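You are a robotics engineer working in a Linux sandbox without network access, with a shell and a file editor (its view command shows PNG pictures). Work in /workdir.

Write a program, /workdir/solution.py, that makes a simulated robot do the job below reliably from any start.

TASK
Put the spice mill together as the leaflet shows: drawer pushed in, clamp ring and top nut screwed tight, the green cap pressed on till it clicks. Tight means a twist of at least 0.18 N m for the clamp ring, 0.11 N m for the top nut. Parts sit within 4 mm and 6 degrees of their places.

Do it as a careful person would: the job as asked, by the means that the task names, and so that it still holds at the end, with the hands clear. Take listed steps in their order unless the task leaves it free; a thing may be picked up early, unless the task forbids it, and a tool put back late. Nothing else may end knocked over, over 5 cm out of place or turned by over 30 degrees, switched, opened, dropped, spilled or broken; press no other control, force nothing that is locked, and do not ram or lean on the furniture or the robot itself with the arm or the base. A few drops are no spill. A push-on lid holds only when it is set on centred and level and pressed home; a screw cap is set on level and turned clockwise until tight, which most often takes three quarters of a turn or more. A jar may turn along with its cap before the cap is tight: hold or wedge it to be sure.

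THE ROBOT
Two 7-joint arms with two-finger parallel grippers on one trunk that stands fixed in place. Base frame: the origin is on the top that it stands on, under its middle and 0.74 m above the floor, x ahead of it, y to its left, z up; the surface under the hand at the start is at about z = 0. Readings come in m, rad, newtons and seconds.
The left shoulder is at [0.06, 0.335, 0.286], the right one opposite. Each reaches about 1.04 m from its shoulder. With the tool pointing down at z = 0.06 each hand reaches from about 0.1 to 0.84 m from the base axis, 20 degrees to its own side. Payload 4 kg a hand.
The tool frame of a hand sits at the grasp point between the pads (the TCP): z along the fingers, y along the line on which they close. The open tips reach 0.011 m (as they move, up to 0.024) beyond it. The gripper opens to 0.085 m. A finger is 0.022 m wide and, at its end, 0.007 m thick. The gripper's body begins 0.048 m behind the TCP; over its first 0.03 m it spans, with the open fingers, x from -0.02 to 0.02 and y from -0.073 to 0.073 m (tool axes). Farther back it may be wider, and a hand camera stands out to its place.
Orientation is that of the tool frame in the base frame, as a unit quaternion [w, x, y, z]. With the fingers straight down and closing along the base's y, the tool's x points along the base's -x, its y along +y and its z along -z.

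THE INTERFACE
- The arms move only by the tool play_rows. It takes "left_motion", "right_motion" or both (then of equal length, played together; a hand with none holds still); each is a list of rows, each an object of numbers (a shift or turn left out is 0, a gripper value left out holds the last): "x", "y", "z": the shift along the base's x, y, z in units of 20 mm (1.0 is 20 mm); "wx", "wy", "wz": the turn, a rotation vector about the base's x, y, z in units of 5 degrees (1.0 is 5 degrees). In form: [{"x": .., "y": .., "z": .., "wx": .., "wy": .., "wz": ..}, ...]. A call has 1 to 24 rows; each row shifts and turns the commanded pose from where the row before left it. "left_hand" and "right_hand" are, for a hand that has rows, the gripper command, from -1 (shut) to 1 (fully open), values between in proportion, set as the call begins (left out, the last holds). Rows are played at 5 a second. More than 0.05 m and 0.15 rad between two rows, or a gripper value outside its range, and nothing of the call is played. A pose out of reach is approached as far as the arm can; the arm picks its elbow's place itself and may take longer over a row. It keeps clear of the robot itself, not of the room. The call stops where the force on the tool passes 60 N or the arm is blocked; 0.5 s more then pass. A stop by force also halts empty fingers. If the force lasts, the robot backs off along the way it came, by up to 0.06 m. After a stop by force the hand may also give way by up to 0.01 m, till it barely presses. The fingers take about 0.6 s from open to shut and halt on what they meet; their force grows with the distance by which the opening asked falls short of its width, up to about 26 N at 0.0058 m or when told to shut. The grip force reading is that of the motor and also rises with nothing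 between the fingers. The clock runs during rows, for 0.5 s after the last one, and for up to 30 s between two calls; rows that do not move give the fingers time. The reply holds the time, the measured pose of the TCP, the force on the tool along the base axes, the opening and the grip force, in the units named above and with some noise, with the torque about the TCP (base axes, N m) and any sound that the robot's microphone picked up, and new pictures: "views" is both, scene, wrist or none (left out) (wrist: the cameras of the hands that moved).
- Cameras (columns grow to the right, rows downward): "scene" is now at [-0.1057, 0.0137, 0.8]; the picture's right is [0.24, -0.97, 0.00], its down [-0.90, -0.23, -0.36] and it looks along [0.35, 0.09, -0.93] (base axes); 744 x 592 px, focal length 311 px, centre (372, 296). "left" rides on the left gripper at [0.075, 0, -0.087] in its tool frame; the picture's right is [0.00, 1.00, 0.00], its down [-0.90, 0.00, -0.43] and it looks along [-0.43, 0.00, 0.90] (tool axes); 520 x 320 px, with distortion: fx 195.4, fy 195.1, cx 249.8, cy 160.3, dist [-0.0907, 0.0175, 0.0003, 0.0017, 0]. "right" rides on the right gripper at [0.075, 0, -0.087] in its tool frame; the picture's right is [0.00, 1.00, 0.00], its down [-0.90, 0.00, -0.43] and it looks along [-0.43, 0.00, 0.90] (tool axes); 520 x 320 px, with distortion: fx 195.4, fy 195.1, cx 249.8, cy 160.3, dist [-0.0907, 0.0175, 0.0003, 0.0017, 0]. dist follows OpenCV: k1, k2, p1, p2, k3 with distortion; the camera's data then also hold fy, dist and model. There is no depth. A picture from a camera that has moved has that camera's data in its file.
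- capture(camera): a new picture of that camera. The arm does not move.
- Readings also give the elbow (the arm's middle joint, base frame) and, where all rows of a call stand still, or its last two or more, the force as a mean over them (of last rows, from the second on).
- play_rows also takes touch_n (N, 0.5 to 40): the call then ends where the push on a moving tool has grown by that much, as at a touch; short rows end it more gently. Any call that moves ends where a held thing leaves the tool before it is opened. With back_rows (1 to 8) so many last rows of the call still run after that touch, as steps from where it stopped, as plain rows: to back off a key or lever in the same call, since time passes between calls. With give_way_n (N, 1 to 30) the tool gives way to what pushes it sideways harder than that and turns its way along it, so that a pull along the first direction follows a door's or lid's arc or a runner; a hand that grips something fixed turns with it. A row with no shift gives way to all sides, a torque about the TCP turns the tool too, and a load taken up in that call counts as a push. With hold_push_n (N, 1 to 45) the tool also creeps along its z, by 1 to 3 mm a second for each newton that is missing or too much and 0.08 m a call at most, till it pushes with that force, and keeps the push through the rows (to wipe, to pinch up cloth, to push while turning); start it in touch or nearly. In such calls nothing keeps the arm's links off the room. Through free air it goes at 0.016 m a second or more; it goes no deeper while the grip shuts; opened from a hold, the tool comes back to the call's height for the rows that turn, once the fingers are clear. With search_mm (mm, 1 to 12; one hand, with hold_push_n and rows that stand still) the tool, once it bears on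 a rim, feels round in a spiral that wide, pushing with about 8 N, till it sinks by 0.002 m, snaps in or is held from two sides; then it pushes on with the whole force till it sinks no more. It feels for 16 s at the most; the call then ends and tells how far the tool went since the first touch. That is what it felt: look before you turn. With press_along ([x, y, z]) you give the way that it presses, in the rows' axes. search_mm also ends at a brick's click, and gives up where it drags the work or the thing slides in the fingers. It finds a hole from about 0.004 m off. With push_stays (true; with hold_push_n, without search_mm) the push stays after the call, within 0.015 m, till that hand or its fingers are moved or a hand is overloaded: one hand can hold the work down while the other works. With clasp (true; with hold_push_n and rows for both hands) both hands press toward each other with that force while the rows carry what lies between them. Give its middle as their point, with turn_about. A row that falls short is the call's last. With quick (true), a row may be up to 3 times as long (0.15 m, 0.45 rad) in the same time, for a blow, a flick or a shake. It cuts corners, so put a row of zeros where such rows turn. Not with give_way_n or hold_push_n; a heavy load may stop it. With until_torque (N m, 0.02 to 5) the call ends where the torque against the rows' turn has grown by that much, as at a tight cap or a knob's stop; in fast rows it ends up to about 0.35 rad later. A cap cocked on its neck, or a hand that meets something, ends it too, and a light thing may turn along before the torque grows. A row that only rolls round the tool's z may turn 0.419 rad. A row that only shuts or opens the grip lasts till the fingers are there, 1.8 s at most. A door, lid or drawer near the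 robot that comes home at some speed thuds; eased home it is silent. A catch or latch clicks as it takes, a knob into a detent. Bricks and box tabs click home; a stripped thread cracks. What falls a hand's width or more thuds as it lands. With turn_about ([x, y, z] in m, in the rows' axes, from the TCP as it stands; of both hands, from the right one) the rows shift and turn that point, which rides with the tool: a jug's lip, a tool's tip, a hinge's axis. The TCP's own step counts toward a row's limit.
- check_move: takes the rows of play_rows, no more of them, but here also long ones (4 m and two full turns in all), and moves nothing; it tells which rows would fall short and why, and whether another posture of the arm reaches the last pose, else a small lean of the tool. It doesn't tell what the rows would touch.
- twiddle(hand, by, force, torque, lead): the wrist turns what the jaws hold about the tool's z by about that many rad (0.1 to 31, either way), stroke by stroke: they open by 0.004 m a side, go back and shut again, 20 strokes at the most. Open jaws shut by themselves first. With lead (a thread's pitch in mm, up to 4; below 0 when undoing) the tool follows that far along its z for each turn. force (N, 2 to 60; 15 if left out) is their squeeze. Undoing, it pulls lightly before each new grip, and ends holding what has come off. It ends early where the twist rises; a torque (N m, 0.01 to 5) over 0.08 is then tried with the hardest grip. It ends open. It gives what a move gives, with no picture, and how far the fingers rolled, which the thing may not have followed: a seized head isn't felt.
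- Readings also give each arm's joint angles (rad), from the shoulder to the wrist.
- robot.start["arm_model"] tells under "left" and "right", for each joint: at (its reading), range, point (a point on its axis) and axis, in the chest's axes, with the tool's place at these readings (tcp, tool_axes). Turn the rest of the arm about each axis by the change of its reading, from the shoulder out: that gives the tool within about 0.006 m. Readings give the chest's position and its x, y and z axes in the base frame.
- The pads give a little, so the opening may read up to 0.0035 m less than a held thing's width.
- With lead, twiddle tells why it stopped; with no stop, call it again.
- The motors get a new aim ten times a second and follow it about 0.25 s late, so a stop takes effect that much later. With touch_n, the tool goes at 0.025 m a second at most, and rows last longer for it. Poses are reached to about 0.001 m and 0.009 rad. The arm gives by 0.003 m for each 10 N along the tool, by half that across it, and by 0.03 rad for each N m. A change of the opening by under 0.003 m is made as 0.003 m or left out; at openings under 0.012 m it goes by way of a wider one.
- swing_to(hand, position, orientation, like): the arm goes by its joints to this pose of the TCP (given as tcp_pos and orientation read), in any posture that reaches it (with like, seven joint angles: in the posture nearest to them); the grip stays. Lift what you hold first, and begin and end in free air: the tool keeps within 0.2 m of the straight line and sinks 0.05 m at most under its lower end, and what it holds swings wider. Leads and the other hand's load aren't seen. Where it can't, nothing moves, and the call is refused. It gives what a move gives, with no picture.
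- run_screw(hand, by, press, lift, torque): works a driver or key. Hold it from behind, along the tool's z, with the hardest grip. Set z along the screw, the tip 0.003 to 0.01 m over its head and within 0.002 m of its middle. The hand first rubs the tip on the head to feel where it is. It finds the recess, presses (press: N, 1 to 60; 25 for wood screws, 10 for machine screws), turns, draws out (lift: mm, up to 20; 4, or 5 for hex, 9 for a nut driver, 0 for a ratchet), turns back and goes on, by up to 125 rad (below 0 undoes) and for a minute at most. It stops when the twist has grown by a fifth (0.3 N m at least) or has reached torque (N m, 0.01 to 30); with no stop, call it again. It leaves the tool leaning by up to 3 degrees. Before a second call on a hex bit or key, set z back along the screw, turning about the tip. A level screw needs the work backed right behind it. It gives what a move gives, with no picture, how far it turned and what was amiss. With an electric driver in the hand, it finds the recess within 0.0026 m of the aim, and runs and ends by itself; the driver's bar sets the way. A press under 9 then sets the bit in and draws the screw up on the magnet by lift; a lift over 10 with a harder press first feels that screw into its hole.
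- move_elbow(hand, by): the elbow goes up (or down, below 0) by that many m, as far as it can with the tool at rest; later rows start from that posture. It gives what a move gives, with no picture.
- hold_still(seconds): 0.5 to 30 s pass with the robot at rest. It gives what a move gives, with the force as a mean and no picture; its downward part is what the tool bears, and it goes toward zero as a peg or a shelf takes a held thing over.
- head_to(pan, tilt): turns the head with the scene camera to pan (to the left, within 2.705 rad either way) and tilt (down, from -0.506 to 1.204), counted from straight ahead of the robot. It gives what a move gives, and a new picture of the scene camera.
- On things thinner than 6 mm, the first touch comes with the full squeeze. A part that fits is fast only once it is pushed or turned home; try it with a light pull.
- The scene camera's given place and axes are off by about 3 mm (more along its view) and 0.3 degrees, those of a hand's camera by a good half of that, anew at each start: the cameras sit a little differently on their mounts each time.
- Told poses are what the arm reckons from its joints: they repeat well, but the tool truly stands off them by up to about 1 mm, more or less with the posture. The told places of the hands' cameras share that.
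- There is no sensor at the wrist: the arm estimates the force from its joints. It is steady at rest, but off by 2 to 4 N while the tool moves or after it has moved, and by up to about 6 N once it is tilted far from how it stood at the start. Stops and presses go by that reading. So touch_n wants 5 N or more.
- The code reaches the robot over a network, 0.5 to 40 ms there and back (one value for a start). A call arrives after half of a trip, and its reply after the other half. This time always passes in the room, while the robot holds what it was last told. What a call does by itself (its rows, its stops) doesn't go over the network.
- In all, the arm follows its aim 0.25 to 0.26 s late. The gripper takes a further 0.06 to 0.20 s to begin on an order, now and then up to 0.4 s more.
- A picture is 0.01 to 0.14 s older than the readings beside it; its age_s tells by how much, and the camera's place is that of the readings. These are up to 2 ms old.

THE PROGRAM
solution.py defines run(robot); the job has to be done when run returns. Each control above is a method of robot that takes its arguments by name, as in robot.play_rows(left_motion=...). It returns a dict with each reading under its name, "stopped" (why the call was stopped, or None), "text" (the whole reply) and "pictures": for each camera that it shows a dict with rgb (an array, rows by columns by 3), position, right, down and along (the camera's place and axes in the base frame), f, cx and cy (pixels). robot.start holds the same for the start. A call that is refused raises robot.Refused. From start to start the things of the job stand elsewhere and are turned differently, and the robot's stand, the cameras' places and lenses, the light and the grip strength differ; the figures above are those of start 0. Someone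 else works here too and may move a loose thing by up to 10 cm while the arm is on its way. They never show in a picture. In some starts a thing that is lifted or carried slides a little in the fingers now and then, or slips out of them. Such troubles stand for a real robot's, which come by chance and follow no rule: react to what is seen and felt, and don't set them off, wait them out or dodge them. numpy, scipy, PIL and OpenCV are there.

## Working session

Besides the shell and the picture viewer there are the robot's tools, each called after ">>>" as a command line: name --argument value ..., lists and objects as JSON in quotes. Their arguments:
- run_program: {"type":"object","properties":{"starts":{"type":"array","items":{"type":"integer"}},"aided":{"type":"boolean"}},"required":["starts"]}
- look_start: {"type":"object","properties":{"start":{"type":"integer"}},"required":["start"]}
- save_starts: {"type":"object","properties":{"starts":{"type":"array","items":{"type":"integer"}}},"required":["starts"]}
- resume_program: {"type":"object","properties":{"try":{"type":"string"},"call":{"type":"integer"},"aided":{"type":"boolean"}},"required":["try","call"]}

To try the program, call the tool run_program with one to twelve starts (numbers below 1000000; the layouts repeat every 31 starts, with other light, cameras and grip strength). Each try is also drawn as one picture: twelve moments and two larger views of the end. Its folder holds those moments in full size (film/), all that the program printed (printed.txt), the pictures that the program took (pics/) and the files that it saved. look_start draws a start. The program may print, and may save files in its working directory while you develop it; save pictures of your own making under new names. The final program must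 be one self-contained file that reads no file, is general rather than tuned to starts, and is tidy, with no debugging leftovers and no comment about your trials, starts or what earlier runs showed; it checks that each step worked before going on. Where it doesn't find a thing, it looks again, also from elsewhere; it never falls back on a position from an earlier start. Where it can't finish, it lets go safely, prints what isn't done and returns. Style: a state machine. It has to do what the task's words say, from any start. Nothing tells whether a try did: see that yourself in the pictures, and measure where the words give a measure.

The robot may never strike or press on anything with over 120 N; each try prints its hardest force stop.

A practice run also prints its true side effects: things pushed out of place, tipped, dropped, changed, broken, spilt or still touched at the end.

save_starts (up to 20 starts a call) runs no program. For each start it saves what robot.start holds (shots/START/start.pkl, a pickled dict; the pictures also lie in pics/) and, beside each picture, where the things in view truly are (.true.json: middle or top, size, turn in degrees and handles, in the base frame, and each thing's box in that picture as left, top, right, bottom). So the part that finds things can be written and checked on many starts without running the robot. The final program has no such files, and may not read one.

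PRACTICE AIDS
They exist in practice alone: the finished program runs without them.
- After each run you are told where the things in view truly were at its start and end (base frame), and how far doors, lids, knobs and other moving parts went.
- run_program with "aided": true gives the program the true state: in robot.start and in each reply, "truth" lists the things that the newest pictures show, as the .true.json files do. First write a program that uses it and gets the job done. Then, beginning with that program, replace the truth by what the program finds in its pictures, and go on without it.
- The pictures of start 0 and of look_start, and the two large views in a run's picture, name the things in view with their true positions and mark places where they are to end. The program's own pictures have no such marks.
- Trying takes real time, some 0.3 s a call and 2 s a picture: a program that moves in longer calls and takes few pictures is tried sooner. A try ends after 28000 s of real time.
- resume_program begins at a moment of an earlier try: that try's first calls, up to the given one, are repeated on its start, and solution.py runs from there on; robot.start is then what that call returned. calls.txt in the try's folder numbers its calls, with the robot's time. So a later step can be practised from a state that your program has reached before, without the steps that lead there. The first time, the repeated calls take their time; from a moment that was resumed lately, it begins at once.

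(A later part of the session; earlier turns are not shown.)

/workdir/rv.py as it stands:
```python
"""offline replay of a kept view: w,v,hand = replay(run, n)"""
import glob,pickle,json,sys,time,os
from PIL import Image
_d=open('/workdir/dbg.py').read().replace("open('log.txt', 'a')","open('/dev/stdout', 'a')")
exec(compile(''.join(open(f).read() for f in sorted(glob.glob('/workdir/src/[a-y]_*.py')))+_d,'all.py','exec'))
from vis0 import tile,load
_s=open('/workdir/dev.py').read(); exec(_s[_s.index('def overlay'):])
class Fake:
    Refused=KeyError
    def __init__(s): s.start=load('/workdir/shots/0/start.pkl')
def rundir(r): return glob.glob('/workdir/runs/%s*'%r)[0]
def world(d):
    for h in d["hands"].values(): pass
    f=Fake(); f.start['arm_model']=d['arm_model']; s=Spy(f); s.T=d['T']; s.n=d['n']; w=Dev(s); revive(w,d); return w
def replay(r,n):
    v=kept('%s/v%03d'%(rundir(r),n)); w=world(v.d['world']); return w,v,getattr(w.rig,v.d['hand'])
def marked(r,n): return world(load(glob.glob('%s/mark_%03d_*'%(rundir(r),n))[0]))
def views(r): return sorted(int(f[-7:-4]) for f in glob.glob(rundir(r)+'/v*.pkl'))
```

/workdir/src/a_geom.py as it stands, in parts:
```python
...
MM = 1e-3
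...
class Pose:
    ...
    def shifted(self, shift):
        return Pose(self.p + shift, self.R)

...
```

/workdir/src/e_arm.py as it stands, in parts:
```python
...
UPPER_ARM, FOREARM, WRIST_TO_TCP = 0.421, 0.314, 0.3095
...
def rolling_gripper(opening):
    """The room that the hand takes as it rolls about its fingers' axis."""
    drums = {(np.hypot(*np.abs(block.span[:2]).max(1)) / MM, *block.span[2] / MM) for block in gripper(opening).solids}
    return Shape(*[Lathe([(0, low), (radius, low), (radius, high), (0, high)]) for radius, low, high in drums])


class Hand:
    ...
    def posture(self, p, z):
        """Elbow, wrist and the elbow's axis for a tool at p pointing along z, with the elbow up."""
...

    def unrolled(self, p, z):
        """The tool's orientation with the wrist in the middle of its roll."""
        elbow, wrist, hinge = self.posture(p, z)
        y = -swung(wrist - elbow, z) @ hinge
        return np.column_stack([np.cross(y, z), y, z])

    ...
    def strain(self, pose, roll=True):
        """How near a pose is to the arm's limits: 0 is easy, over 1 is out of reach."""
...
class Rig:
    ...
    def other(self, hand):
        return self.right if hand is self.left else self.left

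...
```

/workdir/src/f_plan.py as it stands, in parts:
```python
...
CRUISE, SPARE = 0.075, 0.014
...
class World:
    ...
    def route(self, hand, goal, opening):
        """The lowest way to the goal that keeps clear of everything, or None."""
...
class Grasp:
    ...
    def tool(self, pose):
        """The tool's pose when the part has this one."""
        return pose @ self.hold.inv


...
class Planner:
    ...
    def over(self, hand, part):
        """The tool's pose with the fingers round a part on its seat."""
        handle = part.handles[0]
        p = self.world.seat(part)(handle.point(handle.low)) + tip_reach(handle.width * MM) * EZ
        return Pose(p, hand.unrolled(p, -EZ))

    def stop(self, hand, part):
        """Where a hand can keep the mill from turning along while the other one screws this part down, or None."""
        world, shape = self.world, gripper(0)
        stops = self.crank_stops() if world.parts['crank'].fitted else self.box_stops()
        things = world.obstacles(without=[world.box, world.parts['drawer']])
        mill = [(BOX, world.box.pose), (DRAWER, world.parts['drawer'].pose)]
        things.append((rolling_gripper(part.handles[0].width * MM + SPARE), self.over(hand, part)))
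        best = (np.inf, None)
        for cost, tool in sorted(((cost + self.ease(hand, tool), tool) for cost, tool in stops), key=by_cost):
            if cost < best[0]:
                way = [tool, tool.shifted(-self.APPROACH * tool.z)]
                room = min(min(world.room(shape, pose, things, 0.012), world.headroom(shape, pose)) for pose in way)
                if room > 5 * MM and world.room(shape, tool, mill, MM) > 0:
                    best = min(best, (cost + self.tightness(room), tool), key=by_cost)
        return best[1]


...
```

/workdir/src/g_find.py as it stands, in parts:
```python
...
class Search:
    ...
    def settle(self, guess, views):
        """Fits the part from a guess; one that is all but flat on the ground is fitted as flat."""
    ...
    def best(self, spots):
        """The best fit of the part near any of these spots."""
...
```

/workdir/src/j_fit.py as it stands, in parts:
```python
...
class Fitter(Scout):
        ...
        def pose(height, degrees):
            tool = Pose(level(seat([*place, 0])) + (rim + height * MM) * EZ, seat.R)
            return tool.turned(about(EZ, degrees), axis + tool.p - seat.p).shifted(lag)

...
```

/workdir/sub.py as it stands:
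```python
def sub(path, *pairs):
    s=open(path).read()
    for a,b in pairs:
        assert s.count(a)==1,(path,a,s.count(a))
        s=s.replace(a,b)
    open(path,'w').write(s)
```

```bash
cd /workdir; python3 - <<'E'
from sub import sub
sub('src/e_arm.py',
('''    def unrolled(self, p, z):''','''    def links(self, pose):
        """Points along the arm, from the shoulder to the gripper's root."""
        elbow, wrist, _ = self.posture(pose.p, pose.z)
        joints = self.shoulder, elbow, wrist, pose.p - 0.2 * pose.z
        return np.vstack([np.linspace(a, b, 8) for a, b in zip(joints, joints[1:])])

    def unrolled(self, p, z):'''))
sub('src/f_plan.py',
("""        things.append((rolling_gripper(part.handles[0].width * MM + SPARE), self.over(hand, part)))
""","""        other = world.rig.other(hand)
        turning = self.over(other, part)
        things.append((rolling_gripper(part.handles[0].width * MM + SPARE), turning))
"""),
("""            if cost < best[0]:
                way = [tool, tool.shifted(-self.APPROACH * tool.z)]
""","""            if cost < best[0] and hand.side * (tool.p - WRIST_TO_TCP * tool.z - turning.p)[1] > 0.03 and (
                    np.linalg.norm(hand.links(tool)[:, None] - other.links(turning), axis=2).min() > 0.15):
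                way = [tool, tool.shifted(-self.APPROACH * tool.z)]
"""))
E
cat > t.py <<'E'
from rv import *
for r,n in (('029_start8',435),('029_start2',167)):
  for k in (0,1):
    w=marked(r,n); h=next(h for h in w.rig.hands if h.load); w.settle(h); W=w.world; part=W.parts['clamp ring']
    if k: p=h.pose; h=w.rig.other(h); h.pose=h.aim=p; h.opening=.054
    o=w.rig.other(h); o.aim=o.pose=o.rest; t=time.time(); tool=w.planner.stop(o,part); print(o.name,time.time()-t, tool and (tool.p,tool.z))
    if not tool: continue
    way=W.route(o,tool.shifted(-.045*tool.z),0.0); print(time.time()-t,len(way),max(o.strain(p) for p in way),min(np.linalg.norm(o.links(p)[:, None] - h.links(h.pose), axis=2).min() for p in way))
E
python3 t.py | cut -c1-150
```

```text
left 0.912297248840332 (array([0.3, 0.1, 0.1]), array([-0.1, -0.6, -0.8]))
0.9583835601806641 16 0.8291896765681093 0.23252743654744876
right 0.4536917209625244 (array([ 0.3, -0.1,  0.1]), array([-0.1,  0.8, -0.6]))
0.4844322204589844 19 0.013142343351404068 0.31020987489663693
left 0.680579423904419 (array([0.3, 0.1, 0.1]), array([-0.6, -0.7, -0.5]))
0.7509949207305908 17 0.0 0.27294696579973377
right 0.5216286182403564 (array([ 0.4, -0.1,  0.1]), array([-0.1,  0.7, -0.7]))
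0.5432751178741455 15 0.0 0.26871335917375255
```

```bash
cd /workdir; ./mk dev "SKIP=()"
```

```text
(no output)
```

>>> run_program --starts '[41,5]' --aided true

```text
start 41: the program ran to its end; ended at 739 s after 285 calls; force stops 0; side effects: none; picture: runs/030_start41/film.png
truly, at the start (base frame, m): spice mill box middle [0.311, 0.1, 0.053], turned 92.0 degrees; mill drawer middle [0.375, 0.387, 0.032], turned 22.0 degrees; burr ring middle [0.22, 0.309, 0.023], turned 34.0 degrees; mill spindle middle [0.39, 0.22, 0.078], turned -90.0 degrees; mill hopper middle [0.459, -0.171, 0.035], turned -78.0 degrees; hopper lid middle [0.365, -0.298, 0.024], turned -90.0 degrees; thrust washer middle [0.446, 0.282, 0.016], turned 127.0 degrees; mill crank middle [0.256, -0.201, 0.035], turned 175.0 degrees; lock collar middle [0.34, 0.29, 0.016], turned -90.0 degrees; crank knob middle [0.15, -0.108, 0.013], turned 73.0 degrees; clamp ring middle [0.165, 0.183, 0.008], turned 162.0 degrees; top nut middle [0.288, -0.148, 0.021], turned -17.0 degrees; knob cap middle [0.245, -0.313, 0.019], turned -169.0 degrees; spice mill leaflet middle [0.58, 0.26, 0.133], turned -90.0 degrees; white work board middle [0.34, 0.07, 0.012], turned -90.0 degrees
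truly, at the end (base frame, m): spice mill box middle [0.325, 0.008, 0.053], turned -86.0 degrees; mill drawer middle [0.305, 0.008, 0.042], turned -86.0 degrees; burr ring middle [0.325, 0.009, 0.089], turned -8.0 degrees; mill spindle middle [0.387, 0.215, 0.078], turned -94.0 degrees; mill hopper middle [0.459, -0.171, 0.035], turned -78.0 degrees; hopper lid middle [0.365, -0.298, 0.024], turned -90.0 degrees; thrust washer middle [0.446, 0.282, 0.016], turned 127.0 degrees; mill crank middle [0.256, -0.201, 0.035], turned 175.0 degrees; lock collar middle [0.34, 0.29, 0.016], turned -90.0 degrees; crank knob middle [0.15, -0.108, 0.013], turned 73.0 degrees; clamp ring middle [0.325, 0.008, 0.096], turned 41.0 degrees; top nut middle [0.288, -0.148, 0.021], turned -17.0 degrees; knob cap middle [0.245, -0.313, 0.019], turned -169.0 degrees; checked towel middle [0.325, 0.62, 0.024], its own corners [[0.222, 0.707, 0.005], [0.299, 0.627, 0.001], [0.443, 0.628, 0.001], [0.359, 0.512, 0.002]], 16% lying open; yellow t-shirt middle [0.31, -0.497, 0.032], its own corners (two of the hem, then the upper outer ends) [[0.315, -0.576, 0.001], [0.306, -0.504, 0.001], [0.409, -0.448, 0.001], [0.234, -0.552, 0.001]], the middle of its top edge [0.333, -0.413, 0.005], 20% lying open
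Mishap (put the spindle in): the spindle is not where it was seen
Mishap (put the spindle in): the spindle is not where it was seen
Mishap (put the spindle in): the spindle is not where it was seen
Mishap (put the spindle in): the spindle is not where it was seen
Mishap (put the spindle in): the spindle is not where it was seen
Not done: put the spindle in; put the hopper on; put the lid on; put the thrust washer on; put the crank on; put the lock collar on; set the top nut on; screw the top nut tight; put the knob on; press the cap on; turn the crank to its place; check the finished mill
FAILED []

start 5: the program ran to its end; ended at 1324 s after 518 calls; force stops 0; side effects: mill tip is still touched; picture: runs/030_start5/film.png
truly, at the start (base frame, m): spice mill box middle [0.328, 0.116, 0.053], turned -99.0 degrees; mill drawer middle [0.315, 0.52, 0.032], turned -73.0 degrees; burr ring middle [0.234, 0.381, 0.023], turned -67.0 degrees; mill spindle middle [0.39, 0.32, 0.078], turned -90.0 degrees; mill hopper middle [0.5, -0.017, 0.03], turned 114.0 degrees; hopper lid middle [0.365, -0.198, 0.024], turned -90.0 degrees; thrust washer middle [0.381, 0.393, 0.016], turned 149.0 degrees; mill crank middle [0.242, -0.133, 0.035], turned 94.0 degrees; lock collar middle [0.34, 0.39, 0.016], turned -90.0 degrees; crank knob middle [0.218, -0.286, 0.013], turned 3.0 degrees; clamp ring middle [0.308, 0.328, 0.02], turned 88.0 degrees; top nut middle [0.188, -0.069, 0.015], turned -85.0 degrees; knob cap middle [0.181, -0.171, 0.007], turned 110.0 degrees; spice mill leaflet middle [0.58, 0.36, 0.133], turned -90.0 degrees; white work board middle [0.34, 0.17, 0.012], turned -90.0 degrees; yellow t-shirt middle [0.31, -0.397, 0.032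], its own corners (two of the hem, then the upper outer ends) [[0.315, -0.476, 0.001], [0.306, -0.404, 0.001], [0.409, -0.348, 0.001], [0.234, -0.452, 0.001]], the middle of its top edge [0.333, -0.313, 0.005], 20% lying open
truly, at the end (base frame, m): spice mill box middle [0.311, 0.03, 0.053], turned 164.0 degrees; mill drawer middle [0.318, 0.049, 0.042], turned 164.0 degrees; mill hopper middle [0.311, 0.03, 0.121], turned -169.0 degrees; hopper lid middle [0.311, 0.03, 0.15], turned -118.0 degrees; mill crank middle [0.3, 0.062, 0.192], turned 110.0 degrees; lock collar middle [0.337, 0.04, 0.158], turned 70.0 degrees; crank knob middle [0.29, 0.091, 0.192], turned -57.0 degrees; clamp ring middle [0.311, 0.03, 0.096], turned -60.0 degrees; top nut middle [0.311, 0.032, 0.199], turned -119.0 degrees; knob cap middle [0.29, 0.09, 0.295], turned -137.0 degrees; white work board middle [0.34, 0.17, 0.012], turned -90.0 degrees; yellow t-shirt middle [0.31, -0.397, 0.032], its own corners (two of the hem, then the upper outer ends) [[0.315, -0.476, 0.001], [0.306, -0.404, 0.001], [0.409, -0.348, 0.001], [0.234, -0.452, 0.001]], the middle of its top edge [0.333, -0.313, 0.005], 20% lying open
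Mishap (press the cap on): the cap does not click
Mishap (press the cap on): the cap does not click
Mishap (recover): there is no room to set the cap down
Mishap (recover): there is no room to set the cap down
Mishap (recover): there is no room to set the cap down
Mishap (recover): there is no room to set the cap down
Mishap (recover): there is no room to set the cap down
The hands could not be cleared: there is no room to set the cap down
Not done: press the cap on; turn the crank to its place; check the finished mill
FAILED []
```

```bash
cd /workdir; grep -v "^     " runs/030_start41/log.txt | cut -c1-200
```

```text
STATE SURVEY call 0 t 0.0 real 0
STATE BOX call 28 t 52.0 real 91
  #32 t89 inspect box at [312 101  53] tilt 0/0 err [0.6 0.7 0. ] yaw -89.9 q 0.34(t0) 0.32(t0)
  #40 t104 front at [312 101  53] tilt 0/0 err [0.6 0.7 0. ] yaw 0.1
  #44 t112 close_on box right pitch 0 open 59 now 44.4 True
  #49 t123 set_down box [329.   7.  53.] tilt 0
  #57 t147 calib left [-1.6 -0.1 -1.5] at [327   9  53] tilt 0/0 err [ 0.6 -0.2 -0. ] yaw -0.7
  #66 t173 calib right [-1.8  0.3  3.5] at [326   8  53] tilt 0/0 err [ 0.  -0.6 -0. ] yaw -0.2
STATE DRAWER call 66 t 173.4 real 213
  #72 t188 inspect drawer at [375 387  32] tilt 0/0 err [-0.3  0.1  0. ] yaw -0.7 q 0.31(t0) 0.33(t0)
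  #76 t201 close_on drawer left pitch 0 open 20 now 6.7 True
  #77 t202 hold drawer change [0.5 0.  0. ] [-0.1 -0.   0.2] ['0.56/403'] at [375 387  32] tilt 0/0 err [-0.   0.4  0. ] yaw 0.1
  #80 t209 mill True ['0.68/249'] moved [ 0.2 -0.5] at [326   8  53] tilt 0/0 err [ 0.2 -1.1 -0.1] yaw -0.5
  #80 t209 slide drawer change [-0.   0.2  0.4] [-2.9 -4.7 -0.5] ['0.56/413'] at [193   4 112] tilt 5/4 err [ 0.4 -0.6  2.6] yaw 0.1
  #82 t211 mill True ['0.62/170'] moved [0.2 0.4] at [326   8  53] tilt 0/0 err [ 0.5 -0.6 -0.2] yaw -0.7
  #82 t211 slide drawer change [-0.1 -0.   1.2] [1.6 0.  0.1] ['0.59/416'] at [195   5  44] tilt 1/3 err [-0.3 -0.2  0.5] yaw 0.4
  #85 t217 mill True ['0.66/219'] moved [0.2 0.5] at [327   9  53] tilt 0/0 err [ 0.7 -0.1 -0.2] yaw -0.6
STATE PUSH_DRAWER call 87 t 219.6 real 278
  #90 t224 mill True ['0.71/324'] moved [ 0.1 -0.7] at [327   8  53] tilt 0/0 err [ 0.8 -0.8 -0.2] yaw -0.6
  #90 t224 seated drawer True ['0.60/235'] at [276   7  42] tilt 0/0 err [ 0.2  0.  -0.2] yaw 0.2
  #99 t235 mill True ['0.74/325'] moved [-0.   0.1] at [327   8  53] tilt 0/0 err [ 0.7 -0.7 -0.3] yaw -0.6
  #99 t235 seated drawer True ['0.56/142'] at [308   8  42] tilt 0/0 err [ 1.9 -0.  -0.2] yaw -0.6
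STATE BURR_RING call 99 t 235.4 real 302
  #103 t242 inspect burr ring at [220 310  23] tilt 0/0 err [ 0.   0.6 -0. ] q 0.29(t0) 0.34(t0)
  #109 t262 close_on burr ring right pitch 0 open 50 now 36.0 True
  #110 t262 hold burr ring change [-0.5 -0.   0. ] [ 0.  0. -0.] ['0.57/192'] at [220 309  23] tilt 0/0 err [ 0.   0.1 -0.1]
  #113 t267 mill True ['0.70/215'] moved [-0.5 -0. ] at [326   8  53] tilt 0/0 err [ 0.3 -0.7 -0.3] yaw -0.2
  #113 t267 slide burr ring kept [-0.   0.   0.2] [ 0.  0. -0.] ['0.55/193'] at [302 -17 135] tilt 0/0 err [ 0.2  0.2 -0.2]
  #116 t271 feel_in True [-0.3  0.1  0.4] F [0.1 0.6 3.2]
  #121 t277 mill True ['0.76/209'] moved [-0.2  0. ] at [326   8  53] tilt 0/0 err [ 0.  -0.7 -0.3] yaw -0.2
  #121 t277 seated burr ring True ['0.62/114'] at [327   9  89] tilt 0/0 err [ 0.6  0.6 -0.3]
STATE CLAMP_RING call 121 t 277.1 real 359
  #123 t281 inspect clamp ring at [165 183   8] tilt 0/0 err [ 0.2 -0.2  0. ] q 0.42(t0)
  #126 t287 close_on clamp ring right pitch 0 open 68 now 52.8 True
  #127 t288 hold clamp ring change [0.2 0.  0. ] [-0.  0.  0.] ['0.41/267'] at [165 183   8] tilt 0/0 err [0.4 0.3 0. ]
  #130 t294 mill True ['0.71/189'] moved [0.  0.3] at [326   9  53] tilt 0/0 err [ 0.1 -0.4 -0.4] yaw -0.2
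  #130 t294 slide clamp ring kept [-0.  -0.   0.5] [0. 0. 0.] ['0.40/266'] at [301 -16 138] tilt 0/0 err [ 0.3  0.4 -0.5]
  #133 t299 feel_in True [0.4 0.4 0.1] F [0.1 1.2 1.4]
STATE TIGHTEN_CLAMP_RING call 133 t 299.0 real 394
  #135 t305 brace left [-91.4 -40.2  71.8] [-0.3 -0.7 -0.6] F [ 0.6  5.  12.8]
  #136 said: fingers rolled: 9.006 | strokes: 4
  #138 said: fingers rolled: 9.006 | strokes: 4
  #140 said: fingers rolled: 1.047 | strokes: 3 | stopped: the twist at the wrist rose to the torque asked for
  #142 said: fingers rolled: 0.0 | strokes: 2 | stopped: the twist at the wrist rose to the torque asked for
  #151 t433 mill True ['0.90/126'] moved [-0.8 -0.4] at [325   8  53] tilt 0/0 err [ 0.3  0.2 -0.3] yaw 0.4
  #151 t433 seated clamp ring True ['0.57/148'] at [326   8  96] tilt 0/0 err [ 0.8  0.3 -0.3]
STATE SPINDLE call 151 t 433.2 real 815
  RAISE the spindle is not where it was seen
  #155 t439 inspect spindle LOST q 0.14(t0) 0.21(t0)
MISHAP in SPINDLE call 155
STATE RECOVER call 155 t 439.3 real 823
  #159 t453 mill True ['0.70/203'] moved [1.  0.5] at [326   9  53] tilt 0/0 err [ 1.3  0.7 -0.3] yaw 0.2
STATE SPINDLE call 180 t 488.8 real 888
  RAISE the spindle is not where it was seen
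  #192 t526 inspect spindle LOST q 0.14(t0) 0.11(t0) 0.22(t0) 0.12(t0) 0.34(t0)
MISHAP in SPINDLE call 192
STATE RECOVER call 192 t 526.2 real 923
  #195 t536 mill True ['0.72/269'] moved [-0.4 -0.1] at [326   9  53] tilt 0/0 err [ 0.9  0.5 -0.3] yaw 0.1
STATE SPINDLE call 216 t 568.7 real 979
  RAISE the spindle is not where it was seen
  #226 t603 inspect spindle LOST q 0.07(t0) 0.16(t0) 0.06(t0) 0.21(t0)
MISHAP in SPINDLE call 226
STATE RECOVER call 226 t 603.2 real 1012
  #229 t614 mill True ['0.73/269'] moved [0.1 0.1] at [326   9  53] tilt 0/0 err [ 1.   0.7 -0.3] yaw 0.3
STATE SPINDLE call 250 t 649.4 real 1078
  RAISE the spindle is not where it was seen
  #254 t667 inspect spindle LOST q 0.11(t0) 0.16(t0)
MISHAP in SPINDLE call 254
STATE RECOVER call 254 t 667.9 real 1094
  #258 t681 mill True ['0.70/234'] moved [0.4 0.2] at [326   9  53] tilt 0/0 err [ 1.5  0.9 -0.2] yaw 0.2
STATE SPINDLE call 279 t 711.1 real 1158
  RAISE the spindle is not where it was seen
  #283 t731 inspect spindle LOST q 0.13(t0) 0.14(t0)
MISHAP in SPINDLE call 283
END FAILED [] t 738.6 real 1182
```

```bash
cd /workdir; cat runs/030_start5/log.txt | cut -c1-190
```

```text
STATE SURVEY call 0 t 0.0 real 0
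     box at [328 115  53] tilt 0/0 err [-0.2 -0.6 -0.1] yaw -179.8
     drawer at [318 521  32] tilt 0/0 err [3.3 0.6 0. ] yaw 0.3
     burr ring at [237 381  23] tilt 0/0 err [ 3.3  0.4 -0. ]
     clamp ring at [311 329  20] tilt 0/0 err [ 3.4  0.6 -0. ]
     spindle at [393 321  77] tilt 0/0 err [ 3.2  1.1 -0.5]
     hopper at [498 -18  28] tilt 16/16 err [-1.9 -1.3 -2.1]
     lid at [ 364 -199   24] tilt 0/0 err [-1.4 -0.7 -0.1]
     thrust washer at [384 394  16] tilt 0/0 err [3.3 0.7 0. ]
     crank at [ 241 -134   35] tilt 0/0 err [-1.2 -0.9 -0.3] yaw 0.6
     lock collar at [344 390  16] tilt 0/0 err [ 3.6  0.3 -0. ]
     top nut at [188 -70   9] tilt 0/33 err [-0.2 -0.8 -6.5]
     knob at [ 218 -286   13] tilt 90/90 err [-0.1  0.2 -0.3]
     cap at [ 181 -172    6] tilt 0/0 err [-0.2 -0.9 -0.6]
STATE BOX call 25 t 45.1 real 82
  #29 t81 inspect box at [327 116  53] tilt 0/0 err [-1.2  0.1  0. ] yaw -179.5 q 0.33(t0) 0.35(t0)
  #32 t89 front at [327 116  53] tilt 0/0 err [-1.2  0.1  0. ] yaw 0.5
  #37 t107 close_on box left pitch 0 open 59 now 44.8 True
  #42 t116 set_down box [312.  30.  53.] tilt 0
  #50 t134 calib left [0.4 2.2 0.5] at [312  30  53] tilt 0/0 err [ 0.5 -0.8 -0. ] yaw 0.5
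  #58 t158 calib right [ 1.   0.7 -2.2] at [310  31  53] tilt 0/0 err [-0.5 -0.1 -0. ] yaw 0.1
STATE DRAWER call 58 t 158.2 real 191
  #64 t174 inspect drawer at [316 520  32] tilt 0/0 err [ 0.6  0.4 -0. ] yaw 0.2 q 0.28(t0) 0.27(t0)
  #68 t187 close_on drawer left pitch 0 open 20 now 7.2 True
  #69 t188 hold drawer change [-0.2 -0.   0. ] [0.1 0.  0.2] ['0.53/342'] at [316 520  32] tilt 0/0 err [ 0.9  0.3 -0. ] yaw 0.1
  #72 t195 mill True ['0.59/406'] moved [ 0.7 -0.4] at [311  30  53] tilt 0/0 err [ 0.1 -0.5 -0.1] yaw 0.4
  #72 t195 slide drawer kept [-0.1  0.1  0.1] [ 0.2 -0.2 -0.2] ['0.62/346'] at [344 158 113] tilt 0/0 err [-0.3  0.3 -0.3] yaw 0.3
  #74 t197 mill True ['0.49/266'] moved [-0.7 -0.5] at [310  30  53] tilt 0/0 err [-0.6 -1.  -0.1] yaw 0.3
  #74 t197 slide drawer kept [-0.1  0.2  0.6] [-0.2 -0.1 -0.2] ['0.65/359'] at [344 158  46] tilt 0/0 err [ 0.6 -0.1 -0.1] yaw 0.3
  #77 t202 mill True ['0.55/317'] moved [-0.  -0.2] at [310  30  53] tilt 0/0 err [-0.6 -1.2 -0.1] yaw 0.5
STATE PUSH_DRAWER call 79 t 205.1 real 253
  #81 t207 mill True ['0.67/318'] moved [0.8 0.1] at [311  30  53] tilt 0/0 err [ 0.2 -1.1 -0.2] yaw 0.3
  #81 t207 seated drawer True ['0.65/242'] at [324  77  42] tilt 0/0 err [ 0.1 -0.7 -0.2] yaw 0.4
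  #90 t219 mill True ['0.67/320'] moved [-0.  -0.1] at [311  30  53] tilt 0/0 err [ 0.2 -0.2 -0.2] yaw 0.3
  #90 t219 seated drawer True ['0.59/143'] at [317  50  42] tilt 0/0 err [-0.4 -0.1 -0.2] yaw 0.2
STATE BURR_RING call 90 t 219.4 real 275
  #94 t226 inspect burr ring at [234 381  23] tilt 0/0 err [ 0.4  0.5 -0. ] q 0.31(t0) 0.28(t0)
  #97 t236 close_on burr ring left pitch -30 open 50 now 35.6 True
  #102 t245 set_down burr ring [382. 210.  23.] tilt 0
  #104 t247 inspect burr ring at [382 207  23] tilt 0/0 err [-0.2 -0.6 -0. ] q 0.46(t0)
  #108 t258 close_on burr ring left pitch 0 open 50 now 35.6 True
  #109 t259 hold burr ring change [-1.9 -0.   0. ] [-0.  0. -0.] ['0.41/132'] at [383 209  23] tilt 0/0 err [ 1.6  1.1 -0. ]
  #112 t264 mill True ['0.74/211'] moved [-0.1  0.8] at [311  31  53] tilt 0/0 err [ 0.1  0.6 -0.1] yaw 0.5
  #112 t264 slide burr ring kept [0.  0.  1.2] [0. 0. 0.] ['0.44/135'] at [286  55 136] tilt 0/0 err [-0.6  0.7  0.7]
  #119 t274 peck True at 7.6 x 4 [-1.3 -0.2]
  #120 t276 feel_in True [-1.3 -0.1  0.3] F [-1.7  3.6 -0.5]
  #125 t281 mill True ['0.70/204'] moved [ 0.4 -0.4] at [312  30  53] tilt 0/0 err [ 0.5  0.1 -0.1] yaw 0.5
  #125 t281 seated burr ring True ['0.65/123'] at [311  31  89] tilt 0/0 err [-0.1 -0.4 -0.1]
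STATE CLAMP_RING call 125 t 281.4 real 364
  #130 t290 inspect clamp ring at [309 329  20] tilt 0/0 err [ 0.8  0.5 -0. ] q 0.39(t0) 0.38(t0)
  #134 t301 close_on clamp ring left pitch 0 open 68 now 54.0 True
  #135 t302 hold clamp ring change [-0.6  0.  -0. ] [-0. -0.  0.] ['0.41/272'] at [308 328  20] tilt 0/0 err [ 0.5 -0.   0. ]
  #138 t308 mill True ['0.69/190'] moved [-0.3  0.3] at [311  30  53] tilt 0/0 err [ 0.3  0.5 -0.2] yaw 0.4
  #138 t308 slide clamp ring kept [-0.  0. -0.] [-0. -0.  0.] ['0.33/271'] at [287  54 137] tilt 0/0 err [ 0.9 -0.6 -0.5]
  #141 t313 feel_in True [ 0.5 -0.   0.1] F [-0.9  0.1  0.2]
STATE TIGHTEN_CLAMP_RING call 141 t 313.2 real 403
  #144 t322 brace right [-49.4  88.6  62.1] [-0.1  0.8 -0.6] F [ 1.4 -0.9  1.3]
  #145 said: fingers rolled: 9.006 | strokes: 4
  #147 said: fingers rolled: 9.006 | strokes: 4
  #149 said: fingers rolled: 0.716 | strokes: 2 | stopped: the twist at the wrist rose to the torque asked for
  #151 said: fingers rolled: 0.0 | strokes: 2 | stopped: the twist at the wrist rose to the torque asked for
  #160 t445 mill True ['0.89/125'] moved [0.7 0. ] at [312  30  53] tilt 0/0 err [ 1.  -0.5 -0.1] yaw 0.1
  #160 t445 seated clamp ring True ['0.55/148'] at [311  30  96] tilt 0/0 err [ 0.1 -0.8 -0.1]
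STATE SPINDLE call 160 t 445.3 real 646
  #164 t452 inspect spindle at [390 319  77] tilt 0/0 err [ 0.  -0.8 -0.5] q 0.28(t0) 0.29(t0)
  #168 t458 close_on spindle left pitch 0 open 25 now 10.8 True
  #169 t459 hold spindle change [-0.5  0.1  0. ] [ 0.  0. -0.] ['0.55/174'] at [391 319  77] tilt 0/0 err [ 0.5 -1.3 -0.5]
  #172 t465 mill True ['0.82/118'] moved [0.  0.2] at [312  31  53] tilt 0/0 err [ 1.  -0.3 -0. ] yaw 0.2
  #172 t465 slide spindle kept [-0.   0.1  0.9] [ 0. -0. -0.] ['0.54/175'] at [288  54 196] tilt 0/0 err [-0.9  1.3  0.1]
  #176 t474 feel_in True [1.4 0.8 0.5] F [-0.9  4.3  1.4]
  #181 t478 mill True ['0.83/126'] moved [ 0.1 -0.2] at [312  30  53] tilt 0/0 err [ 1.1 -0.5 -0. ] yaw 0.1
  #181 t478 seated spindle True ['0.45/136'] at [311  29 131] tilt 0/0 err [ 0.3 -0.9 -0.5]
STATE HOPPER call 181 t 478.9 real 701
  #185 t485 inspect hopper at [500 -18  29] tilt 15/15 err [-0.2 -0.5 -1. ] q 0.41(t15) 0.39(t15)
  #189 t499 close_on hopper left pitch 0 open 17 now 4.4 True
  #195 t512 set_down hopper [283. 250.  35.] tilt 0
  #200 t519 inspect hopper at [282 250  35] tilt 0/0 err [-0.  -0.2  0. ] q 0.35(t0) 0.38(t0)
  #203 t523 close_on hopper left pitch 0 open 17 now 4.4 True
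  #204 t524 hold hopper change [-1.2  0.1  0. ] [ 0.6 -0.  -0. ] ['0.41/352'] at [282 248  35] tilt 1/0 err [ 0.  -0.5 -0. ]
  #207 t530 mill True ['0.79/216'] moved [0.1 0. ] at [312  31  53] tilt 0/0 err [ 1.2 -0.5 -0. ] yaw 0.2
  #207 t530 slide hopper change [-0.2  1.4  2.5] [-2.7  0.2  0. ] ['0.70/351'] at [294  60 253] tilt 3/3 err [-0.3  1.  -0.7]
  #213 t550 feel_in True [ 0.4  0.5 -0.9] F [-1.8  2.6  0.3]
  #218 t555 mill True ['0.73/193'] moved [-0.4 -0.2] at [312  30  53] tilt 0/0 err [ 0.8 -0.6  0. ] yaw 0.2
  #218 t555 seated hopper True ['0.61/362'] at [312  30 121] tilt 0/0 err [ 0.4  0.2 -0. ]
STATE LID call 218 t 555.4 real 818
  #222 t562 inspect lid at [ 365 -198   24] tilt 0/0 err [ 0.3 -0.1 -0. ] q 0.30(t0) 0.36(t0)
  #227 t576 close_on lid right pitch 0 open 42 now 28.1 True
  #228 t577 hold lid change [0.1 0.1 0. ] [-0. -0. -0.] ['0.65/222'] at [ 365 -198   24] tilt 0/0 err [-0.5 -0.  -0. ]
  #231 t581 mill True ['0.75/104'] moved [-1.1  0.6] at [311  31  53] tilt 0/0 err [-0.3 -0.   0. ] yaw -0.1
  #231 t581 slide lid kept [-0.   0.   0.3] [-0. -0. -0.] ['0.74/222'] at [294   0 239] tilt 0/0 err [-0.1  0.3 -0.6]
  #235 t590 peck True at 32.4 x 1 [-0.8  0.1]
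  #236 t595 feel_in True [ 0.2  0.4 -0.3] F [-0.2 -1.2  3. ]
  #241 t600 mill True ['0.87/80'] moved [0.  0.2] at [311  31  53] tilt 0/0 err [-0.2  0.2 -0. ] yaw -0.2
  #241 t600 seated lid True ['0.69/171'] at [311  31 150] tilt 0/0 err [ 0.2  0.4 -0. ]
STATE THRUST_WASHER call 241 t 600.6 real 878
  #244 t609 inspect thrust washer at [381 393  16] tilt 0/0 err [ 0.4 -0.2  0. ] q 0.54(t0)
  #247 t616 close_on thrust washer left pitch 0 open 38 now 23.2 True
  #248 t617 hold thrust washer change [-0.6  0.   0. ] [ 0.  0. -0.] ['0.51/67'] at [381 393  16] tilt 0/1 err [-0.2  0.9 -0.9]
  #251 t623 mill True ['0.84/83'] moved [ 1.4 -0.5] at [312  31  53] tilt 0/0 err [ 1.2 -0.4  0. ] yaw 0.2
  #251 t623 seated lid True ['0.50/171'] at [312  30 150] tilt 0/0 err [ 1.2 -0.5  0. ]
  #251 t623 slide thrust washer kept [-0.   0.  -0.3] [-0.  0.  0.] ['0.56/67'] at [286  56 232] tilt 0/1 err [-0.6  0.6 -0.5]
  #255 t632 feel_in True [ 0.6 -0.1 -0.2] F [-0.7  2.2 -1. ]
  #260 t638 mill True ['0.84/85'] moved [ 0.1 -0.2] at [312  30  53] tilt 0/0 err [ 1.2 -0.6  0. ] yaw 0.2
  #260 t638 seated thrust washer True ['0.54/58'] at [311  31 166] tilt 0/0 err [-0.7  0.7  0. ]
STATE CRANK call 260 t 638.1 real 925
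  #264 t643 inspect crank at [ 242 -134   35] tilt 0/0 err [-0.3 -0.6 -0.2] yaw 0.4 q 0.31(t0) 0.44(t0)
  #267 t651 close_on crank left pitch 0 open 36 now 22.4 True
  #268 t651 hold crank change [-2.4  0.1  0. ] [-0.  -0.  -0.2] ['0.60/175'] at [ 242 -131   35] tilt 0/0 err [-0.1  1.7 -0.2] yaw 0.5
  #271 t656 mill True ['0.82/83'] moved [-0.2  0.1] at [312  31  53] tilt 0/0 err [ 1.1 -0.4  0. ] yaw 0.2
  #271 t656 seated lid True ['0.53/164'] at [312  30 150] tilt 0/0 err [ 0.4 -0.1  0.1]
  #271 t656 slide crank kept [ 0.7  0.  -0.1] [-0.2 -0.4 -0. ] ['0.73/185'] at [266  77 249] tilt 0/0 err [-0.4  0.7 -0.7] yaw 0.1
  #277 t671 peck True at 27.4 x 3 [-0.7 -0.6]
  #279 t679 peck True at 11.8 x 1 [-0.1 -0.9]
  #281 t685 peck True at 8.0 x 1 [ 0.7 -0.5]
  #282 t686 feel_in True [ 0.9 -1.   2.5] F [-2.7  1.1 -3.8]
  #287 t691 mill True ['0.76/116'] moved [ 0.7 -0.1] at [313  30  53] tilt 0/0 err [ 1.8 -0.6  0. ] yaw 0.3
  #287 t691 seated crank True ['0.66/188'] at [279  39 193] tilt 0/5 err [ 0.9 -0.6 -0.2] yaw 0.2
STATE LOCK_COLLAR call 287 t 691.5 real 1041
  #294 t703 inspect lock collar at [340 390  16] tilt 0/0 err [ 0.5 -0.1  0. ] q 0.14(t0) 0.19(t0) 0.66(t0)
  #297 t712 close_on lock collar left pitch 0 open 34 now 20.0 True
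  #298 t713 hold lock collar change [-6.7 -0.   0. ] [-0.  0.  0.] ['0.46/47'] at [340 383  16] tilt 0/0 err [ 0.3 -6.8  0. ]
  #301 t719 mill True ['0.78/117'] moved [-0.4 -0.3] at [312  30  53] tilt 0/0 err [ 1.4 -0.8  0.1] yaw 0.2
  #301 t719 seated lid True ['0.52/168'] at [311  30 150] tilt 0/0 err [ 0.5 -0.2  0.1]
  #301 t719 seated crank True ['0.64/168'] at [278  40 193] tilt 0/4 err [ 0.5 -0.4 -0.2] yaw 1.2
  #301 t719 slide lock collar change [ 0.  -0.   8.6] [ 0. -0.  0.] ['0.55/52'] at [288  55 225] tilt 0/0 err [-5.   5.1 -8.9]
  #304 t726 feel_in True [-0.2 -0.7  4.9] F [-0.4  1.6 -1.3]
  #309 t731 mill True ['0.79/125'] moved [ 0.7 -0.1] at [313  30  53] tilt 0/0 err [ 2.1 -0.9  0.1] yaw 0.4
  #309 t731 seated lock collar True ['0.68/46'] at [311  30 187] tilt 0/90 err [-18.3  12.   29.1]
STATE TOP_NUT call 309 t 731.3 real 1096
  #315 t742 inspect top nut at [190 -69  14] tilt 20/32 err [ 1.7  0.1 -1.1] q 0.26(t0) 0.15(t19) 0.27(t0)
  #320 t759 close_on top nut right pitch -15 open 42 now 28.1 True
  #325 t768 set_down top nut [ 281. -170.   20.] tilt 0
  #330 t776 inspect top nut at [ 280 -171   21] tilt 0/0 err [-0.   0.1 -0.5] q 0.35(t0) 0.33(t0)
  #334 t787 close_on top nut right pitch 0 open 42 now 27.6 True
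  #335 t788 hold top nut change [ 1.4  0.  -0. ] [-0. -0. -0.] ['0.43/78'] at [ 280 -169   21] tilt 0/0 err [-0.1  1.7 -0.5]
  #338 t792 mill True ['0.88/78'] moved [-2.   0.8] at [311  31  53] tilt 0/0 err [ 0.2 -0.2  0.1] yaw -0.1
  #338 t792 seated lid True ['0.68/145'] at [310  31 150] tilt 0/0 err [ 0.4 -0.1  0.1]
  #338 t792 seated crank True ['0.62/222'] at [279  39 193] tilt 0/5 err [ 0.6 -0.7 -0.2] yaw -1.4
  #338 t792 slide top nut kept [0.  0.  0.5] [ 0. -0.  0.] ['0.45/77'] at [295  -1 241] tilt 0/0 err [0.7 1.1 0.1]
  #341 t797 feel_in True [ 0.3  0.1 -0.5] F [0.8 0.8 3.5]
STATE TIGHTEN_TOP_NUT call 341 t 797.9 real 1192
  #342 t798 seated crank True ['0.72/134'] at [280  38 193] tilt 0/3 err [ 0.9 -1.7 -0.2] yaw -0.9
  #345 t808 brace left [ 14.4 -74.7 168.8] [-0.1 -0.9 -0.3] F [ 2.1  6.  -2.3]
  #346 said: fingers rolled: 9.006 | strokes: 4
  #348 said: fingers rolled: 9.006 | strokes: 4
  #350 said: fingers rolled: 9.006 | strokes: 5
  #352 said: fingers rolled: 9.006 | strokes: 5
  #354 said: fingers rolled: 1.484 | strokes: 3 | stopped: the twist at the wrist rose to the torque asked for
  #356 said: fingers rolled: 0.401 | strokes: 2 | stopped: the twist at the wrist rose to the torque asked for
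  #366 t1035 mill True ['0.79/100'] moved [-0.7 -0.2] at [310  31  53] tilt 0/0 err [-0.6  0.7  0.1] yaw -0.0
  #366 t1035 seated top nut True ['0.49/79'] at [309  32 200] tilt 0/1 err [0.5 0.7 0.6]
STATE KNOB call 366 t 1035.8 real 1893
  #370 t1044 inspect knob at [ 217 -285   13] tilt 90/90 err [-0.5  0.5 -0.4] q 0.23(t90) 0.31(t90)
  #373 t1050 close_on knob right pitch 45 open 40 now 25.2 True
  #379 t1063 set_down knob [ 361. -190.   25.] tilt 0
  #382 t1067 inspect knob at [ 360 -191   25] tilt 0/180 err [ 0.1  0.3 -0. ] q 0.50(t0)
  #385 t1072 close_on knob right pitch 0 open 40 now 25.2 True
  #386 t1073 hold knob change [ 0.4 -0.   0. ] [-0. -0.  0.] ['0.60/53'] at [ 360 -190   25] tilt 0/179 err [-0.2  0.7 -0. ]
  #389 t1079 mill True ['0.79/71'] moved [-0.2 -0.1] at [310  31  53] tilt 0/0 err [-0.8  0.5  0.1] yaw -0.0
  #389 t1079 seated lid True ['0.53/103'] at [309  31 150] tilt 0/0 err [-1.5 -0.1  0.1]
  #389 t1079 seated crank True ['0.65/164'] at [302  62 193] tilt 0/1 err [ 0.9  0.1 -0.2] yaw 1.9
  #389 t1079 slide knob kept [-0.   0.  -0.3] [ 0. -0. -0.] ['0.65/53'] at [216  55 260] tilt 0/180 err [ 0.   0.4 -0.3]
  #391 t1081 mill True ['0.80/105'] moved [0.4 0.5] at [311  31  53] tilt 0/0 err [-0.4  1.   0.1] yaw 0.0
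  #391 t1081 seated lid True ['0.64/154'] at [309  30 150] tilt 0/0 err [-0.9 -1.   0.1]
  #391 t1081 seated crank True ['0.52/167'] at [299  61 193] tilt 0/1 err [-1.8 -1.1 -0.2] yaw -2.8
  #391 t1081 slide knob kept [-0.  -0.  -0.1] [ 0. -0. -0.] ['0.68/53'] at [260 100 259] tilt 0/180 err [-0.2  0.1 -0.7]
  #395 t1089 peck True at 28.8 x 1 [0.5 0.4]
  #396 t1093 feel_in True [ 1.  -0.2 -1. ] F [-0.4  1.8  7.3]
  #401 t1098 mill True ['0.75/107'] moved [-0.2 -0.3] at [310  31  53] tilt 0/0 err [-0.6  0.8  0.1] yaw 0.0
  #401 t1098 seated knob True ['0.53/65'] at [294  92 194] tilt 0/177 err [-0.4 -0.3  2.1]
STATE CAP call 401 t 1098.5 real 2022
  #403 t1101 inspect cap at [ 181 -171    7] tilt 0/0 err [-0.5 -0.3 -0.5] q 0.41(t0)
  #408 t1118 close_on cap left pitch 0 open 30 now 15.6 True
  #409 t1119 hold cap change [-2.4  0.1 -0. ] [ 0. -0.  0.] ['0.35/39'] at [ 183 -171    7] tilt 0/0 err [ 1.9  0.1 -0.5]
  #412 t1126 mill True ['0.78/64'] moved [ 1.8 -0.3] at [312  30  53] tilt 0/0 err [1.1 0.4 0.1] yaw 0.1
  #412 t1126 seated lid True ['0.50/82'] at [311  30 150] tilt 0/0 err [ 0.8 -0.3  0.1]
  #412 t1126 seated crank True ['0.50/170'] at [302  61 193] tilt 0/3 err [ 0.3 -0.6  0.9] yaw -0.7
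  #412 t1126 slide cap kept [-0.  -0.   0.8] [-0. -0.  0.] ['0.62/39'] at [281 126 253] tilt 0/0 err [-0.2  1.5  0.3]
  #420 t1140 mill True ['0.80/67'] moved [ 0.2 -0.2] at [312  30  53] tilt 0/0 err [1.3 0.3 0.2] yaw 0.2
  #420 t1140 seated lid True ['0.47/94'] at [311  30 150] tilt 0/0 err [ 0.7 -0.5  0.2]
  #420 t1140 seated crank True ['0.53/193'] at [301  62 193] tilt 0/5 err [ 0.2 -1.5  0.9] yaw -1.1
  #420 t1140 slide cap kept [-0. -0. -1.] [-0.  0. -0.] ['0.50/40'] at [286 125 255] tilt 0/15 err [-0.   1.9 -0.2]
  #428 t1154 mill True ['0.81/68'] moved [ 0.  -0.2] at [312  30  53] tilt 0/0 err [1.3 0.1 0.2] yaw 0.2
  #428 t1154 seated lid True ['0.46/102'] at [311  31 150] tilt 0/0 err [-0.1 -0.4  0.2]
  #428 t1154 seated crank True ['0.47/173'] at [302  62 193] tilt 0/5 err [ 0.5 -1.7  0.9] yaw -1.0
  #428 t1154 slide cap kept [-0.   0.  -1.3] [-0.  0. -0.] ['0.49/40'] at [283 126 255] tilt 0/18 err [ 0.3  1.6 -1.2]
  #436 t1169 mill True ['0.80/67'] moved [-0.1  0.2] at [312  30  53] tilt 0/0 err [1.2 0.2 0.2] yaw 0.1
  #436 t1169 seated lid True ['0.46/98'] at [311  31 150] tilt 0/0 err [-0.1 -0.1  0.2]
  #436 t1169 seated crank True ['0.47/201'] at [300  65 193] tilt 0/5 err [-0.7  1.   0.9] yaw -0.9
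  #436 t1169 slide cap kept [-0.  -0.  -1.3] [-0.  0.  0.] ['0.49/40'] at [284 126 254] tilt 0/20 err [-0.2  1.  -0.6]
  RAISE the cap does not click
MISHAP in CAP call 441
STATE RECOVER call 441 t 1179.7 real 2233
  #446 t1188 set_down cap [342. 210.  18.] tilt 0
  #451 t1205 mill True ['0.60/160'] moved [0.3 1. ] at [313  31  53] tilt 0/0 err [1.5 1.2 0.2] yaw 0.2
     cap at [343 211  19] tilt 0/0 err [ 0.7  0.5 -0.5]
STATE CAP call 472 t 1237.1 real 2298
  #474 t1241 inspect cap at [342 212  19] tilt 0/0 err [-0.1  1.  -0.5] q 0.61(t0)
  #480 t1259 close_on cap left pitch 0 open 30 now 15.6 True
  #481 t1260 hold cap change [-0.6 -0.  -0. ] [-0. -0.  0.] ['0.35/42'] at [343 212  19] tilt 0/0 err [ 0.9  1.2 -0.5]
  #484 t1264 mill True ['0.80/73'] moved [-0.3 -0.9] at [312  30  53] tilt 0/0 err [1.3 0.3 0.2] yaw 0.2
  #484 t1264 seated lid True ['0.51/98'] at [311  31 150] tilt 0/0 err [-0.4  0.1  0.3]
  #484 t1264 seated crank True ['0.50/205'] at [300  65 193] tilt 0/5 err [-1.  1.  1.] yaw 0.2
  #484 t1264 slide cap kept [-0.   0.  -0.8] [ 0. -0. -0.] ['0.59/42'] at [283 128 254] tilt 0/0 err [0.1 0.4 0.2]
  #491 t1277 mill True ['0.81/62'] moved [ 0.2 -0.1] at [312  30  53] tilt 0/0 err [1.5 0.2 0.3] yaw 0.2
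  #491 t1277 seated lid True ['0.55/89'] at [312  30 150] tilt 0/0 err [0.5 0.2 0.3]
  #491 t1277 seated crank True ['0.56/189'] at [300  63 193] tilt 0/4 err [-1.   0.9  1. ] yaw -0.2
  #491 t1277 slide cap kept [-0.  -0.  -0.7] [-0.  0. -0.] ['0.61/42'] at [273 123 253] tilt 0/0 err [0.5 0.1 0. ]
  #499 t1291 mill True ['0.84/64'] moved [-0.2  0.3] at [312  31  53] tilt 0/0 err [1.3 0.5 0.3] yaw 0.3
  #499 t1291 seated lid True ['0.54/94'] at [311  31 150] tilt 0/0 err [-0.   0.1  0.3]
  #499 t1291 seated crank True ['0.55/171'] at [300  62 193] tilt 0/5 err [-0.2 -1.2  1.1] yaw -1.4
  #499 t1291 slide cap change [-0.   0.  -2.3] [ 0.  0. -0.] ['0.48/40'] at [273 123 257] tilt 0/14 err [-0.5  0.5  1. ]
  #507 t1305 mill True ['0.83/61'] moved [ 0.3 -0.4] at [313  30  53] tilt 0/0 err [1.6 0.1 0.3] yaw 0.3
  #507 t1305 seated lid True ['0.58/94'] at [311  30 150] tilt 0/0 err [ 0.5 -0.7  0.3]
  #507 t1305 seated crank True ['0.53/171'] at [300  61 193] tilt 0/4 err [-0.2 -1.8  1.1] yaw -1.2
  #507 t1305 slide cap kept [ 0.  -0.  -0.3] [ 0.  0. -0.] ['0.41/40'] at [273 122 255] tilt 0/20 err [-0.1  0.5  1. ]
  RAISE the cap does not click
MISHAP in CAP call 512
STATE RECOVER call 512 t 1316.8 real 2499
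  RAISE there is no room to set the cap down
MISHAP in RECOVER call 513
STATE RECOVER call 513 t 1317.7 real 2501
  RAISE there is no room to set the cap down
MISHAP in RECOVER call 514
STATE RECOVER call 514 t 1319.0 real 2504
  RAISE there is no room to set the cap down
MISHAP in RECOVER call 515
STATE RECOVER call 515 t 1320.3 real 2508
  RAISE there is no room to set the cap down
MISHAP in RECOVER call 516
STATE RECOVER call 516 t 1321.6 real 2511
  RAISE there is no room to set the cap down
MISHAP in RECOVER call 517
  RAISE there is no room to set the cap down
END FAILED [] t 1324.2 real 2517
```

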